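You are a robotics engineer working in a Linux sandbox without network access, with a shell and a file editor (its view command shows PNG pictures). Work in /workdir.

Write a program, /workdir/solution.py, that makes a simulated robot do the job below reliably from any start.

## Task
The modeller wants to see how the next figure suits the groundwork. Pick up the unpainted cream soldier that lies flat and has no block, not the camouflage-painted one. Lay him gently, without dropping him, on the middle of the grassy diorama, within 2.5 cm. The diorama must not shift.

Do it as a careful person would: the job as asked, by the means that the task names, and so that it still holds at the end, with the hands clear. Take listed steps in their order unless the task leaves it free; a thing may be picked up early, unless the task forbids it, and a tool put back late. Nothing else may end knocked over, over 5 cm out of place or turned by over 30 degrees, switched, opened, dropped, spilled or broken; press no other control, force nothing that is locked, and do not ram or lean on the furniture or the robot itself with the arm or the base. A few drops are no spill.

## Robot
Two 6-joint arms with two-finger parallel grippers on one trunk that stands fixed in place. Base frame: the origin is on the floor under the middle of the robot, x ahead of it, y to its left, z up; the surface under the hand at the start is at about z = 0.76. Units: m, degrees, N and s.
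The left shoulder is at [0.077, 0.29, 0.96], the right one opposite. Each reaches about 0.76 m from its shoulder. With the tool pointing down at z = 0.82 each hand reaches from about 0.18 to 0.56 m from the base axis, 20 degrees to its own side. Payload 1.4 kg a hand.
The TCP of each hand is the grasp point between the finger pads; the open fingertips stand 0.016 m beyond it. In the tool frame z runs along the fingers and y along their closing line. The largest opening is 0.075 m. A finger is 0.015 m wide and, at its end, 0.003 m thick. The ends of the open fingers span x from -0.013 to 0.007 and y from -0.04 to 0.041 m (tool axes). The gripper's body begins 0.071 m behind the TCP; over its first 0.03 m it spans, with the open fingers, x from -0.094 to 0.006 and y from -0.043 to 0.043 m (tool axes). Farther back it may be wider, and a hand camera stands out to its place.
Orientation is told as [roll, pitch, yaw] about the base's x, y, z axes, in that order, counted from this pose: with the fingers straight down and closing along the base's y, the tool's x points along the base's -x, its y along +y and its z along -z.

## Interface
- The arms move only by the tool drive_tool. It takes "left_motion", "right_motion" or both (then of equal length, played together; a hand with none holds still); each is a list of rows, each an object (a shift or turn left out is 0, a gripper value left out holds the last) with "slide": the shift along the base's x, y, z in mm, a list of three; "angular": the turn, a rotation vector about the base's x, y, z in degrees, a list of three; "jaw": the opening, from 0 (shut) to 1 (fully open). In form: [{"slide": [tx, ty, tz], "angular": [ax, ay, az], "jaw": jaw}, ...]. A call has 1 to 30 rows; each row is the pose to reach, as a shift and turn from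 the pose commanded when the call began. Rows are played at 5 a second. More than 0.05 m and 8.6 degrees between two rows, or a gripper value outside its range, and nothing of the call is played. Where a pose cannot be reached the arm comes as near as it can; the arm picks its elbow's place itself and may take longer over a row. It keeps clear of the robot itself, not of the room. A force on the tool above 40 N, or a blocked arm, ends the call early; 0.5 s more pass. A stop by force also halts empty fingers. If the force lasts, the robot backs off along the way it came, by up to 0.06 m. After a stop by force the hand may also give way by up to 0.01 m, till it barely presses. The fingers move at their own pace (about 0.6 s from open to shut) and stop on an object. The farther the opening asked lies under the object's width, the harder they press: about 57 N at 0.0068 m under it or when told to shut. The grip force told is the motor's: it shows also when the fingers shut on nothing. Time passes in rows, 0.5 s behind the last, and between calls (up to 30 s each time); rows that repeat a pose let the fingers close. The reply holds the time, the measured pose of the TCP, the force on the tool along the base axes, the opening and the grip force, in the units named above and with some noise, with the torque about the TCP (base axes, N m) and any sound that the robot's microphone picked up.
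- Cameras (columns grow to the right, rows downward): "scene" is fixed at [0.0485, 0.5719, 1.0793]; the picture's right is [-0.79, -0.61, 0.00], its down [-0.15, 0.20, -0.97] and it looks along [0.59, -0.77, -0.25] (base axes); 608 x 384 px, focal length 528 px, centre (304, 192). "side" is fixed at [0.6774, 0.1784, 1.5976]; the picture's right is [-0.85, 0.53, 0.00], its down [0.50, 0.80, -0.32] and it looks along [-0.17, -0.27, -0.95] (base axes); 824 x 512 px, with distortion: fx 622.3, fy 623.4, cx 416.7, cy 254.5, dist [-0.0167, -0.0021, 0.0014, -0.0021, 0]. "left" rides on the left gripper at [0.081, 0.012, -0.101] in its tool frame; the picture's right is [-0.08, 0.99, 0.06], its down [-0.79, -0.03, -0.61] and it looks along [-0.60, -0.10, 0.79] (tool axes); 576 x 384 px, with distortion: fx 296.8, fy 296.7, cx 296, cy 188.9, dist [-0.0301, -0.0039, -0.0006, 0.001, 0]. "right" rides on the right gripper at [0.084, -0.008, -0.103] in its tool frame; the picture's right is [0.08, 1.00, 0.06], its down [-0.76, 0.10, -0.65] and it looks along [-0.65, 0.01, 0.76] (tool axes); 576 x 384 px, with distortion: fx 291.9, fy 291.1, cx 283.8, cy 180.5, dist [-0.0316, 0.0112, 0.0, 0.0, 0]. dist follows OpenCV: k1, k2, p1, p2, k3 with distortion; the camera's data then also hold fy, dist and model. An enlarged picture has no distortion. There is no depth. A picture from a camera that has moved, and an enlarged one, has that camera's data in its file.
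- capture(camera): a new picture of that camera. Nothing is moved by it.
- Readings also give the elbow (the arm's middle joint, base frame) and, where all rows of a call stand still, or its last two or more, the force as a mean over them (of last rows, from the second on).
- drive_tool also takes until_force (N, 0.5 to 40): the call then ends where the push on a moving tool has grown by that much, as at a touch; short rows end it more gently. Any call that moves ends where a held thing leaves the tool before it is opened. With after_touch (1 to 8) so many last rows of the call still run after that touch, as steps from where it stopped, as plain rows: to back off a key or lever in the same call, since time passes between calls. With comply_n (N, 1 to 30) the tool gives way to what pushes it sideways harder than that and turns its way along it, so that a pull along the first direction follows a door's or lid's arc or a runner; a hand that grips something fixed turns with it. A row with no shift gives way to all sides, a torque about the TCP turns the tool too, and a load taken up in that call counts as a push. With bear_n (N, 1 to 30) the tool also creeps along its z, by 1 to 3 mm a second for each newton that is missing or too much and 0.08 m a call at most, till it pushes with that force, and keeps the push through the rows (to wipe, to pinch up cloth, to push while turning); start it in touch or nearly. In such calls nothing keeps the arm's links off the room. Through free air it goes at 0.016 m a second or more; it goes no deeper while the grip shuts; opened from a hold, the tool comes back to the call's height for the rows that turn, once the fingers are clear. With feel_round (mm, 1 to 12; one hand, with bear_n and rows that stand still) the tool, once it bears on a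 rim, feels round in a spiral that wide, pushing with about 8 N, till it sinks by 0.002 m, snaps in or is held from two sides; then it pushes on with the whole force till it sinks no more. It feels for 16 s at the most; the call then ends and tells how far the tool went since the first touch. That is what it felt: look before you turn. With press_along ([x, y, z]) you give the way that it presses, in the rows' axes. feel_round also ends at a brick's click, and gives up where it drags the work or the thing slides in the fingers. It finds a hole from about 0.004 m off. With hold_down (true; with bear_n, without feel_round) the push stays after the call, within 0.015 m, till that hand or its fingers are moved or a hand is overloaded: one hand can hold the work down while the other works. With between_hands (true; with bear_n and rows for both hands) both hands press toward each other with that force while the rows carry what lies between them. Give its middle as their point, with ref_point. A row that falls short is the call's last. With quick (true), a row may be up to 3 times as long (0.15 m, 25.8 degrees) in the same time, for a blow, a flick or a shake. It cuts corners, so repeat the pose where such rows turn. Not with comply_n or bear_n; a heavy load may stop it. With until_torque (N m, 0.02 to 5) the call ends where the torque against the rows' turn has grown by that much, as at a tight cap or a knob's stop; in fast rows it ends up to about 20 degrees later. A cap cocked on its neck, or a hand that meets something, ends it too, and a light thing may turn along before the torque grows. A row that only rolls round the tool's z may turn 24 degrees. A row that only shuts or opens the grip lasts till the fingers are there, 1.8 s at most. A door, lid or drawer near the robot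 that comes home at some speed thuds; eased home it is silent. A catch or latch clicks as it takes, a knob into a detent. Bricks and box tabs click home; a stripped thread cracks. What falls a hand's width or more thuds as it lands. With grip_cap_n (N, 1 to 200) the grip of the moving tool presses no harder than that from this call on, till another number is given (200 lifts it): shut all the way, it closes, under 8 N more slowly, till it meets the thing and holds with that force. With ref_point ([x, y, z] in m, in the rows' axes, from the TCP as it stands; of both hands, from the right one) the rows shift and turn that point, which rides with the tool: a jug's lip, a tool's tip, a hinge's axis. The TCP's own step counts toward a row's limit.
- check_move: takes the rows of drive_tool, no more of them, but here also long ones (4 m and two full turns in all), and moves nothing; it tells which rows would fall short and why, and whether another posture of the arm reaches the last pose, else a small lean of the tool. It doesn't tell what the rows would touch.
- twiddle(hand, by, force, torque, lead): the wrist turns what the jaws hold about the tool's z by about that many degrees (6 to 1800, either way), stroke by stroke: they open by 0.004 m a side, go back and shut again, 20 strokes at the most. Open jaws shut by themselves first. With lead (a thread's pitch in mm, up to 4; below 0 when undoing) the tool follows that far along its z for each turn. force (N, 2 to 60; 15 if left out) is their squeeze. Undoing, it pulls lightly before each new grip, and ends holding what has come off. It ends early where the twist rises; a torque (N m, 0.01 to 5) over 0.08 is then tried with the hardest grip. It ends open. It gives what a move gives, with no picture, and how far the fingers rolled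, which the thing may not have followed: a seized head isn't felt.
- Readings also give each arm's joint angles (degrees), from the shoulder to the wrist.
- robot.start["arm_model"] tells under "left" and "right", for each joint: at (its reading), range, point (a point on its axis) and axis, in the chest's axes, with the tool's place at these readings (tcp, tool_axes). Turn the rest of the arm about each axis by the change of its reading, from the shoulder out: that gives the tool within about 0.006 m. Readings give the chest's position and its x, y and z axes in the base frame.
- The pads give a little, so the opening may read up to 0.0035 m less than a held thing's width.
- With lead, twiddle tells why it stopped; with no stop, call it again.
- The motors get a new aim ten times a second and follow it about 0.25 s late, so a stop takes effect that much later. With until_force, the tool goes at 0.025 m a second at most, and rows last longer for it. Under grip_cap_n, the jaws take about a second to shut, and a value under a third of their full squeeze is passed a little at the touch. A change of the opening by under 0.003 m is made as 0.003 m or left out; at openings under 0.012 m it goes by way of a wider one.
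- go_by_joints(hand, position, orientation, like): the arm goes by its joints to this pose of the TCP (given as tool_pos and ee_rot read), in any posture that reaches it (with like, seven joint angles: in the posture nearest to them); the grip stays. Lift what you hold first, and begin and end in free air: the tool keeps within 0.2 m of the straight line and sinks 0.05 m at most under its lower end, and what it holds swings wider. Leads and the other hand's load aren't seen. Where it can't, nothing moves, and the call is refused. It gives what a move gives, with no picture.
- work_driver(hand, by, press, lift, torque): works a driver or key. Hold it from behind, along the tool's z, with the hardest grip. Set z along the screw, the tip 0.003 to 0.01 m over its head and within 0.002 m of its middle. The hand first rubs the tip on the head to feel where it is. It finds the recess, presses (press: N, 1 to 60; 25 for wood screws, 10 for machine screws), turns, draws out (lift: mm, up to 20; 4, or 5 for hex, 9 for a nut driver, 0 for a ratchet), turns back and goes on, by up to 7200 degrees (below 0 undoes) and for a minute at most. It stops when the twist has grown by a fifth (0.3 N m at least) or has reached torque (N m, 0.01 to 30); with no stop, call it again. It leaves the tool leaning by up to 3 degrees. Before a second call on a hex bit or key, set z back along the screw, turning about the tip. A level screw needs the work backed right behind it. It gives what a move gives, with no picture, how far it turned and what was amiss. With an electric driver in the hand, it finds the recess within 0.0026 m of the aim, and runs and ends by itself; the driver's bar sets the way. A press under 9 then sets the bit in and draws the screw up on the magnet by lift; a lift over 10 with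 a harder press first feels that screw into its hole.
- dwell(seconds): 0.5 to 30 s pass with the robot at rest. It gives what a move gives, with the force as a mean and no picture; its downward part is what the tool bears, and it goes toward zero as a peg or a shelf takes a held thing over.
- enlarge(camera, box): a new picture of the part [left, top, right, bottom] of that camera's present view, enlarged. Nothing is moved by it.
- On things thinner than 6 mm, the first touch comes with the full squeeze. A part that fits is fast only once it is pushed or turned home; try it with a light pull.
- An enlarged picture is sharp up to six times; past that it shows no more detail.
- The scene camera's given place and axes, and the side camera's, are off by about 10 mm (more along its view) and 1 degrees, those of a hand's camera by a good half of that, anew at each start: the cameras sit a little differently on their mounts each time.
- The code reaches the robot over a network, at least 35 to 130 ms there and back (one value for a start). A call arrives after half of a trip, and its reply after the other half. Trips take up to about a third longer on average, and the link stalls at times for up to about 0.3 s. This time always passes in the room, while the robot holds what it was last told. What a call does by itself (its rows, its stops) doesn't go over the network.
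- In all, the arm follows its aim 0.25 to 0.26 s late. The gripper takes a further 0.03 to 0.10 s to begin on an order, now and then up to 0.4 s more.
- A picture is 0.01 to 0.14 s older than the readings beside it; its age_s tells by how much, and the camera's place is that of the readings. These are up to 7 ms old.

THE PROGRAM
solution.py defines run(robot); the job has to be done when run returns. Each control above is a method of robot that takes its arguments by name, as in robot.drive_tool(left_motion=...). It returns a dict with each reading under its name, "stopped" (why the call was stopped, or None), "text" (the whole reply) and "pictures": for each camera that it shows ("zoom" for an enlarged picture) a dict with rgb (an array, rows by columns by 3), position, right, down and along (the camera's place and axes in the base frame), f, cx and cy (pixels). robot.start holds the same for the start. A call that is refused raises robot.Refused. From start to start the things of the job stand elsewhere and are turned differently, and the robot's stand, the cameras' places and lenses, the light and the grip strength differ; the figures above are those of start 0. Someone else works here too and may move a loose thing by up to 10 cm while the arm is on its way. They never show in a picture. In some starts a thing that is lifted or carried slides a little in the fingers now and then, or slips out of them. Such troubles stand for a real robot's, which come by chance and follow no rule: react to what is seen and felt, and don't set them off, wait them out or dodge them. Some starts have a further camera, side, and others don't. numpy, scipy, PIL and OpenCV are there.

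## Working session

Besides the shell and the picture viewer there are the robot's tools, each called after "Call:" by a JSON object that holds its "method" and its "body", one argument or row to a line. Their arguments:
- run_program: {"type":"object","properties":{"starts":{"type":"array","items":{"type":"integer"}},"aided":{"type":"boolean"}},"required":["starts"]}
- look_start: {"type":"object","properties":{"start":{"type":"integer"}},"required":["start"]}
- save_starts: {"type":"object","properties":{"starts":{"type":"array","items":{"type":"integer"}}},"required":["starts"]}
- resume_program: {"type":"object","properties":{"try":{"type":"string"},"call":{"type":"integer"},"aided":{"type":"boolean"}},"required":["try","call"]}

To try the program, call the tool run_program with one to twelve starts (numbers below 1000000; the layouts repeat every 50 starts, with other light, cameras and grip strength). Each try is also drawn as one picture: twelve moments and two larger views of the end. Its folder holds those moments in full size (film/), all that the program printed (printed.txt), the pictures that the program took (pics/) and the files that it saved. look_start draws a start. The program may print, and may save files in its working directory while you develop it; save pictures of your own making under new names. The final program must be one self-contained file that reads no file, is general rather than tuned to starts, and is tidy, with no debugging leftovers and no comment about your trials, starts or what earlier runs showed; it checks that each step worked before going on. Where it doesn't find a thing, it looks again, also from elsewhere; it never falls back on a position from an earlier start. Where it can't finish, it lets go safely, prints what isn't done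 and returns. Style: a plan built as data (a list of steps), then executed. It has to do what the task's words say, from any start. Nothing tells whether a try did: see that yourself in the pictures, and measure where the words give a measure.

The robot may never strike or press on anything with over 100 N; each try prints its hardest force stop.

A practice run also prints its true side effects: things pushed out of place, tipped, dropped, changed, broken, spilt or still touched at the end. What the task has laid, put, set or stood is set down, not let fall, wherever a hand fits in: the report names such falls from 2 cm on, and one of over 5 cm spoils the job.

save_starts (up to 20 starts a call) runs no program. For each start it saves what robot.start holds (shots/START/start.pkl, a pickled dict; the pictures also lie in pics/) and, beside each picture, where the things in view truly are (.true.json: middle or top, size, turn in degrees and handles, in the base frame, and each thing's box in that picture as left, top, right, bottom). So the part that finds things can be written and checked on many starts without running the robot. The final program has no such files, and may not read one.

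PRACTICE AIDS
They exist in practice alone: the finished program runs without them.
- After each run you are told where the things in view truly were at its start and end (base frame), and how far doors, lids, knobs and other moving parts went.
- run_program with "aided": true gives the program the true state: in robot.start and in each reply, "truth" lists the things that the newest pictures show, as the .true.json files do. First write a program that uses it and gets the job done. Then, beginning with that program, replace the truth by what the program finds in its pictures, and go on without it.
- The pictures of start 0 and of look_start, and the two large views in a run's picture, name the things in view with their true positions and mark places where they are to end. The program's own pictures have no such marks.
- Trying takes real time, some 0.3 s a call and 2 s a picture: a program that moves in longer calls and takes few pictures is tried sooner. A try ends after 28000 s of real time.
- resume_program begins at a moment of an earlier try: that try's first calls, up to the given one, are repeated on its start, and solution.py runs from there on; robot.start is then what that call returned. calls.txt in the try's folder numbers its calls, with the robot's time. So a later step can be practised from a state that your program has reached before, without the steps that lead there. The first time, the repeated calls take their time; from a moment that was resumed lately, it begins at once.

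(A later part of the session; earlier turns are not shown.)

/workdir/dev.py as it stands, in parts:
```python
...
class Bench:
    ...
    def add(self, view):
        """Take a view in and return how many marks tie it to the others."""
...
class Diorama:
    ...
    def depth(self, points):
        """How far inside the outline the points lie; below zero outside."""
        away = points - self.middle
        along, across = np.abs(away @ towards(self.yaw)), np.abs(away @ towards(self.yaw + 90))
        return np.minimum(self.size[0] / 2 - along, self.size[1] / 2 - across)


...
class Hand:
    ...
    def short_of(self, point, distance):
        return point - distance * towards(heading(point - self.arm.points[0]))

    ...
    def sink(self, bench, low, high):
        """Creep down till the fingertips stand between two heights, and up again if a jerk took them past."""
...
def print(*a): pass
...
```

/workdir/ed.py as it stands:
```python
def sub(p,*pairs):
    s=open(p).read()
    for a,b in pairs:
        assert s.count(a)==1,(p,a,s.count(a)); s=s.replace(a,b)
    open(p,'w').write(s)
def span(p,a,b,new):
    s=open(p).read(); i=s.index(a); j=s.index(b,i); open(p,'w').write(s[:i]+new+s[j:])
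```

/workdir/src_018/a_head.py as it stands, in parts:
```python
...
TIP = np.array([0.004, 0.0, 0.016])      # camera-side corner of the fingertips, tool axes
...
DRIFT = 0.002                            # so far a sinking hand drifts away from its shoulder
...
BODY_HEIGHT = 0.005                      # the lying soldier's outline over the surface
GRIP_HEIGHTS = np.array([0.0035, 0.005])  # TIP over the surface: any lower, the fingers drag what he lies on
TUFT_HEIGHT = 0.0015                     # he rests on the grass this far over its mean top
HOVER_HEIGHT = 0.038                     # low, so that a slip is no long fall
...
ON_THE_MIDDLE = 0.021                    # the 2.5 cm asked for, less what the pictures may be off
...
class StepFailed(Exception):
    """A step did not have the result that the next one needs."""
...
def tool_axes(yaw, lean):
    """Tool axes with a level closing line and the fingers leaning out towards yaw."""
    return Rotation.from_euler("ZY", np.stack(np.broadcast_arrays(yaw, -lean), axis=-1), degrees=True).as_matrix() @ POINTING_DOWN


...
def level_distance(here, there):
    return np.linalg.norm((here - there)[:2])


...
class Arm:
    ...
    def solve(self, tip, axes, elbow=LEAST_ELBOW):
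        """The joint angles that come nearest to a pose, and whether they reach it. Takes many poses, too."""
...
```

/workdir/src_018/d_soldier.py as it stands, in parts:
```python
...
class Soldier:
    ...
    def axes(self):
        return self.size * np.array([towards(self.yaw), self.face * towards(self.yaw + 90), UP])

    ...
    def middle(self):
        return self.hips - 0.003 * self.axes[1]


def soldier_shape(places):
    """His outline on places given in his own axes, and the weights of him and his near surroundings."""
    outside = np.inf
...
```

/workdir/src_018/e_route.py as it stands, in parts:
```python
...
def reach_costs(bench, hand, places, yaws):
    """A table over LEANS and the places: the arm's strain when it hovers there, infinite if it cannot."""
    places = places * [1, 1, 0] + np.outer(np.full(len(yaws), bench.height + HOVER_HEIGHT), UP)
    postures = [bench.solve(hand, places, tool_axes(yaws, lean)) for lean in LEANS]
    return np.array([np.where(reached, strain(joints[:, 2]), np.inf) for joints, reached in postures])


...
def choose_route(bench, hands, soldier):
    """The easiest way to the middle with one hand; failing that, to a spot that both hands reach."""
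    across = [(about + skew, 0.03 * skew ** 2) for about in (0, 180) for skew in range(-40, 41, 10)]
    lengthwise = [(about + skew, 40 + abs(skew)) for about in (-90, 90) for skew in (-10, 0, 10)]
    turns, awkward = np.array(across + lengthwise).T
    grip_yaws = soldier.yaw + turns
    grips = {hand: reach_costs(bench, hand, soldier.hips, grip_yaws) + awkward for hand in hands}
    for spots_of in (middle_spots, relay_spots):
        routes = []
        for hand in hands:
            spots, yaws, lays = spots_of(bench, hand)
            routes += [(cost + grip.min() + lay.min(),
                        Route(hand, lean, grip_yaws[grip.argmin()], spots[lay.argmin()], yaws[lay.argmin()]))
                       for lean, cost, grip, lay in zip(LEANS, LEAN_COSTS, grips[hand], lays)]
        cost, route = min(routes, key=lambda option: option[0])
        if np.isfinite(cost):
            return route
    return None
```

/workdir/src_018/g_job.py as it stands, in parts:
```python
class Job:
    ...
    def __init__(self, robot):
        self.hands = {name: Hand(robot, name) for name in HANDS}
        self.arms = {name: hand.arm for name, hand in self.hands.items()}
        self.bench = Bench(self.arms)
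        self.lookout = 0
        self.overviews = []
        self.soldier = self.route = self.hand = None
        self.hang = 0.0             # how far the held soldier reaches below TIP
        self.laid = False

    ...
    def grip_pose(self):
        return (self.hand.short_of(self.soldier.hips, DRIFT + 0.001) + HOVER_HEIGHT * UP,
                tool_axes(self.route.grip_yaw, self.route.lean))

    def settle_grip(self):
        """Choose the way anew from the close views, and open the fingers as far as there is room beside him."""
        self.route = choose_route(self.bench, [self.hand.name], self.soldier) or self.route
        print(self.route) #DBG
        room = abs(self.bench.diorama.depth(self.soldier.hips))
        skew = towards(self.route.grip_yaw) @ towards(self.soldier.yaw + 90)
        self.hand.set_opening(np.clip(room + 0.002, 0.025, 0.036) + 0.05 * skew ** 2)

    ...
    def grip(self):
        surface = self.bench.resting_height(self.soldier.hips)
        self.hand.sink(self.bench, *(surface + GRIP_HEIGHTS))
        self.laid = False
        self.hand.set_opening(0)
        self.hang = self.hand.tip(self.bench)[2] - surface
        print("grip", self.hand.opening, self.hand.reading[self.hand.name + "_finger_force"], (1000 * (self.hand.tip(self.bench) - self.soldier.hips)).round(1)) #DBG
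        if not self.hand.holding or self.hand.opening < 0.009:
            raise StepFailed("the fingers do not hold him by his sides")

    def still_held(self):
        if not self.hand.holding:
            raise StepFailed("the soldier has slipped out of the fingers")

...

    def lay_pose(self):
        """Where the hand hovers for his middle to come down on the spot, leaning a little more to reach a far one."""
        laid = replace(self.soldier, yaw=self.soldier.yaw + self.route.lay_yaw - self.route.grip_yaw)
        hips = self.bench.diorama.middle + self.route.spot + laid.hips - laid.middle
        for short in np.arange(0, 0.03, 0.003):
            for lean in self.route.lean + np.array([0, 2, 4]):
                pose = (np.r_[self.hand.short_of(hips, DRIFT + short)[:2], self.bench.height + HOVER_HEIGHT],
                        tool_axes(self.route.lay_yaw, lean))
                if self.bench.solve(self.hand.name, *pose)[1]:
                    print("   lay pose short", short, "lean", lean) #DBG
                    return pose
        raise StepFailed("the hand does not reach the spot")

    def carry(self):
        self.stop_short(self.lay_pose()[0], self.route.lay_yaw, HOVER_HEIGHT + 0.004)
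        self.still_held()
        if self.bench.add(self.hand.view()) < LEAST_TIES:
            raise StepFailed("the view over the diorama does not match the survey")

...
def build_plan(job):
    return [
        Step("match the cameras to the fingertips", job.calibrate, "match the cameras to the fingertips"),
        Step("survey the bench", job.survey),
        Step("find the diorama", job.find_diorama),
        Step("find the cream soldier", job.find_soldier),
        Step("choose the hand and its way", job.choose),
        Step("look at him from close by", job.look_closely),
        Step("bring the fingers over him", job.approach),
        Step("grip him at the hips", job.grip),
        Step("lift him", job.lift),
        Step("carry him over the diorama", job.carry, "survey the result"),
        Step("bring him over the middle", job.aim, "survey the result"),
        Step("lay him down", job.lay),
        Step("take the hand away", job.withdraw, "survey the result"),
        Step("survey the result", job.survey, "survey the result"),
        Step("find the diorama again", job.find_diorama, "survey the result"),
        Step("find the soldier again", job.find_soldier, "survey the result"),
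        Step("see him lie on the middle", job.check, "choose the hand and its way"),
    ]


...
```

```bash
cd /workdir && python - <<'E'
from ed import *
sub('src/a_head.py',
 ('GRIP_HEIGHTS = np.array([0.0035, 0.005])  # TIP over the surface: any lower, the fingers drag what he lies on\n',
  'GRIP_HEIGHTS = (0.0026, 0.0041)          # TIP over the surface: higher, he rolls; lower, the fingers drag the towel\n'
  'WAIST, THIGHS = 0.006, -0.012            # from his hips towards the head\n'))
sub('src/d_soldier.py',
 ('''        return self.hips - 0.003 * self.axes[1]
''','''        return self.hips - 0.003 * self.axes[1]

    def at(self, part):
        return self.hips + part * self.axes[0]
'''))
sub('src/e_route.py',('reach_costs(bench, hand, soldier.hips, grip_yaws)','reach_costs(bench, hand, soldier.at(WAIST), grip_yaws)'))
sub('src/g_job.py',
 ('''        self.hang = 0.0 ''','''        self.hold = WAIST           # where along him the fingers take him
        self.hang = 0.0 '''),
 ('self.hand.short_of(self.soldier.hips, DRIFT + 0.001)','self.hand.short_of(self.soldier.at(self.hold), DRIFT + 0.001)'),
 ('''        room = abs(self.bench.diorama.depth(self.soldier.hips))
''','''        spot = self.bench.diorama.middle + self.route.spot
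        short = level_distance(self.pose_over(spot)[0], spot)
        self.hold = np.clip(ON_THE_MIDDLE - 0.002 - short, THIGHS, WAIST)       # held lower down, he reaches farther
        print("   hold", self.hold) #DBG
        room = abs(self.bench.diorama.depth(self.soldier.at(self.hold)))
'''),
 ('self.hand.sink(self.bench, *(surface + GRIP_HEIGHTS))','self.hand.sink(self.bench, *np.add(surface, GRIP_HEIGHTS))'),
 ('''        if not self.hand.holding or self.hand.opening < 0.009:
            raise StepFailed("the fingers do not hold him by his sides")''','''        if not self.hand.holding:
            raise StepFailed("the fingers did not get hold of him")'''),
 ('"grip him at the hips"','"grip him"'))
span('src/g_job.py','    def lay_pose(self):','    def carry(self):','''    def pose_over(self, place):
        """The hovering pose that comes nearest to a place, leaning a little more to reach a far one."""
        for short in np.arange(0, 0.045, 0.002):
            for lean in self.route.lean + np.array([0, 2, 4]):
                pose = (np.r_[self.hand.short_of(place, DRIFT + short)[:2], self.bench.height + HOVER_HEIGHT],
                        tool_axes(self.route.lay_yaw, lean))
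                if self.bench.solve(self.hand.name, *pose)[1]:
                    print("   pose short", short, "lean", lean) #DBG
                    return pose
        raise StepFailed("the hand does not reach the spot")

    def lay_pose(self):
        """Where the hand hovers for his middle to come down on the spot."""
        laid = replace(self.soldier, yaw=self.soldier.yaw + self.route.lay_yaw - self.route.grip_yaw)
        return self.pose_over(self.bench.diorama.middle + self.route.spot + laid.at(self.hold) - laid.middle)

''')
E
./mk.sh; cat runs/019_start410/out.txt | cut -c1-200 | sed -n 20,90p
```

```text
   moved left 18 [-1.   0.5  0.9] [ -5.5 -13.3  92.2  82.   74.6 -30.7]
-- look at him from close by
   moved right 29 [-1.7 -0.6 -0.3] [ 24.4  24.7 104.7  23.8 103.   23.4]
   ties right [67, 189, 26, 129] surprise [-0.8  0.1  0.3] [-0.2 -3.4  0.7]
sight Soldier(hips=array([ 0.5135, -0.1237,  0.7589]), yaw=-0.9646200010571044, face=1, size=1.0039951933182272, likeness=0.8582705527333434) tip [ 0.4569 -0.1447  0.8384]
Route(hand='right', lean=32, grip_yaw=-0.9646200010571044, spot=array([0., 0., 0.]), lay_yaw=37.17935318414837)
-- bring the fingers over him
   moved right 10 [-0.5 -0.4  0.2] [ 24.1  36.8  97.7  13.9 103.4  22.4]
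   ties right [34, 96, 12, 94, 153] surprise [-0.4  0.   0.3] [ 0.4 -1.1 -1.1]
sight Soldier(hips=array([ 0.5146, -0.1235,  0.7584]), yaw=-1.8203996328469274, face=1, size=1.0164879585912114, likeness=0.8657492290780475) tip [ 0.5112 -0.1266  0.7959]
   moved right 5 [ 0.2  0.8 -1.1] [ 24.4  37.1  97.4  13.9 103.7  22.9]
   ties right [27, 93, 11, 91, 138, 206] surprise [-0.3  0.  -0.1] [ 0.9 -2.7 -0.5]
sight Soldier(hips=array([ 0.5146, -0.1232,  0.7582]), yaw=-1.7516153534703651, face=1, size=1.011133692937943, likeness=0.8642270227045646) tip [ 0.5131 -0.1262  0.7947]
-- grip him at the hips
sink [31.6, 29.6, 26.1, 20.6, 16.5, 10.8, 7.7, 5.8, 3.9, 3.5, 3.5, 2.4, 2.4, 2.4, 0.2, 0.4, -0.3] elbow 98.5
   TRUTH 41 unpainted figurine [0.515, -0.122, 0.774] -84.0 90 by [-0.001  0.006  0.009]
grip 0.0059 17.6 [ 1.  -1.6  4.7]
Could not yet grip him at the hips: the fingers do not hold him by his sides.
-- let go
sink [-1.0] elbow 98.5
   moved right 11 [ 0.3 -0.2 -1.1] [ 24.5  33.3  93.2  21.5 104.   23. ]
   moved right 20 [0.4 0.2 1. ] [31.2 12.  73.2 79.6 98.3 31.2]
-- survey the bench
   moved left 18 [ 0.1 -0.2 -1.2] [20.5 -0.9 83.2 84.8 93.5 21.5]
   moved right 5 [ 0.9 -0.1  0.8] [31.1 12.  73.2 79.5 98.4 30.9]
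   ties left [] surprise [0. 0. 0.] [0. 0. 0.]
   ties right [163] surprise [-1.4  2.   1.3] [-6.2 -2.  -8. ]
survey ties 163
-- find the diorama
   ties left [255, 115] surprise [ 1.3 -1.5 -0.8] [2.4 0.2 1.2]
diorama left Diorama(middle=array([0.527 , 0.0587, 0.7756]), yaw=86.3234934803107, size=array([0.2457, 0.1745])) [ 1.    0.78 -0.84]
-- find the cream soldier
guess left Soldier(hips=array([ 0.516 , -0.1208,  0.7626]), yaw=0.6734765775602006, face=-1, size=0.8502472780600838, likeness=0.7027240348530055) 0.7169513702504257
   ties left [72, 65, 133] surprise [-0.   0.  -0.2] [ 0.1 -0.5 -0.7]
-- choose the hand and its way
Route(hand='right', lean=32, grip_yaw=1.587493275935647, spot=array([0., 0., 0.]), lay_yaw=37.57601956856894)
   moved left 18 [ 0.1 -0.3  1.2] [ -5.4 -13.   92.   81.9  74.4 -30.5]
-- look at him from close by
   moved right 29 [-1.3 -1.1 -0.7] [ 23.   25.1 103.7  23.6 100.6  19.5]
   ties right [52, 149, 23, 70] surprise [-0.6  0.1  0.3] [ 0.1 -3.2  2.6]
sight Soldier(hips=array([ 0.5206, -0.1157,  0.7599]), yaw=-3.6325817833823644, face=-1, size=1.149850139845593, likeness=0.6924843847101159) tip [ 0.4639 -0.1461  0.8409]
Route(hand='right', lean=32, grip_yaw=-3.6325817833823644, spot=array([0., 0., 0.]), lay_yaw=37.26008435587624)
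-- bring the fingers over him
   moved right 11 [-0.3  0.5  0.2] [ 25.   39.   93.7  16.8 105.3  25.6]
   ties right [22, 78, 21, 82, 132] surprise [-0.5  0.3 -0. ] [ 0.6 -3.5 -0.5]
sight Soldier(hips=array([ 0.5193, -0.1171,  0.7604]), yaw=-10.334269466410326, face=1, size=1.1497806492816953, likeness=0.6695339214884353) tip [ 0.5185 -0.1196  0.7973]
-- grip him at the hips
sink [31.9, 29.0, 23.7, 21.6, 16.1, 11.1, 6.8, 5.2, 4.9, 2.5, 2.7, 2.7, 2.8, 2.4, 0.0, -0.2] elbow 95.1
   TRUTH 73 unpainted figurine [0.515, -0.116, 0.774] -94.0 90 by [0.    0.006 0.   ]
grip 0.0059 18.1 [ 3.7 -0.5  4.8]
Could not yet grip him at the hips: the fingers do not hold him by his sides.
-- let go
sink [-1.0] elbow 95.1
   TRUTH 74 unpainted figurine [0.515, -0.116, 0.773] -99.0 90 by [ 0.     0.    -0.001]
   moved right 11 [-0.1  0.2 -2.1] [ 25.   35.6  89.4  23.7 105.2  25.8]
   moved right 19 [ 0.7 -0.1  3.8] [30.9 12.  72.8 79.6 98.4 31. ]
-- survey the bench
   moved left 18 [ 0.5 -0.2 -1.8] [20.5 -0.3 82.9 84.8 93.2 21.4]
   moved right 5 [ 0.3 -0.2 -2.2] [30.9 12.8 73.1 79.7 98.1 30.6]
   ties left [] surprise [0. 0. 0.] [0. 0. 0.]
   ties right [121] surprise [-1.3  1.8  1.3] [-5.6 -2.8 -6.6]
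survey ties 121
-- find the diorama
   ties left [229, 114] surprise [ 1.3 -0.7 -0.6] [0.8 0.1 0.1]
diorama left Diorama(middle=array([0.5214, 0.0587, 0.7748]), yaw=86.34372060751124, size=array([0.2453, 0.1725])) [ 1.    0.78 -0.85]
-- find the cream soldier
guess left Soldier(hips=array([ 0.5109, -0.1144,  0.7618]), yaw=-1.9825907728930496, face=-1, size=0.8504416781284672, likeness=0.6973041048441893) 0.7101184809565262
   ties left [60, 84, 145] surprise [-0.1  0.1 -0.2] [ 0.1 -0.2 -1. ]
-- choose the hand and its way
Route(hand='right', lean=32, grip_yaw=0.17620456361700432, spot=array([0., 0., 0.]), lay_yaw=37.96608466789865)
   moved left 18 [-0.8  0.7  0.7] [ -5.6 -13.2  91.9  82.   74.4 -31.2]
```

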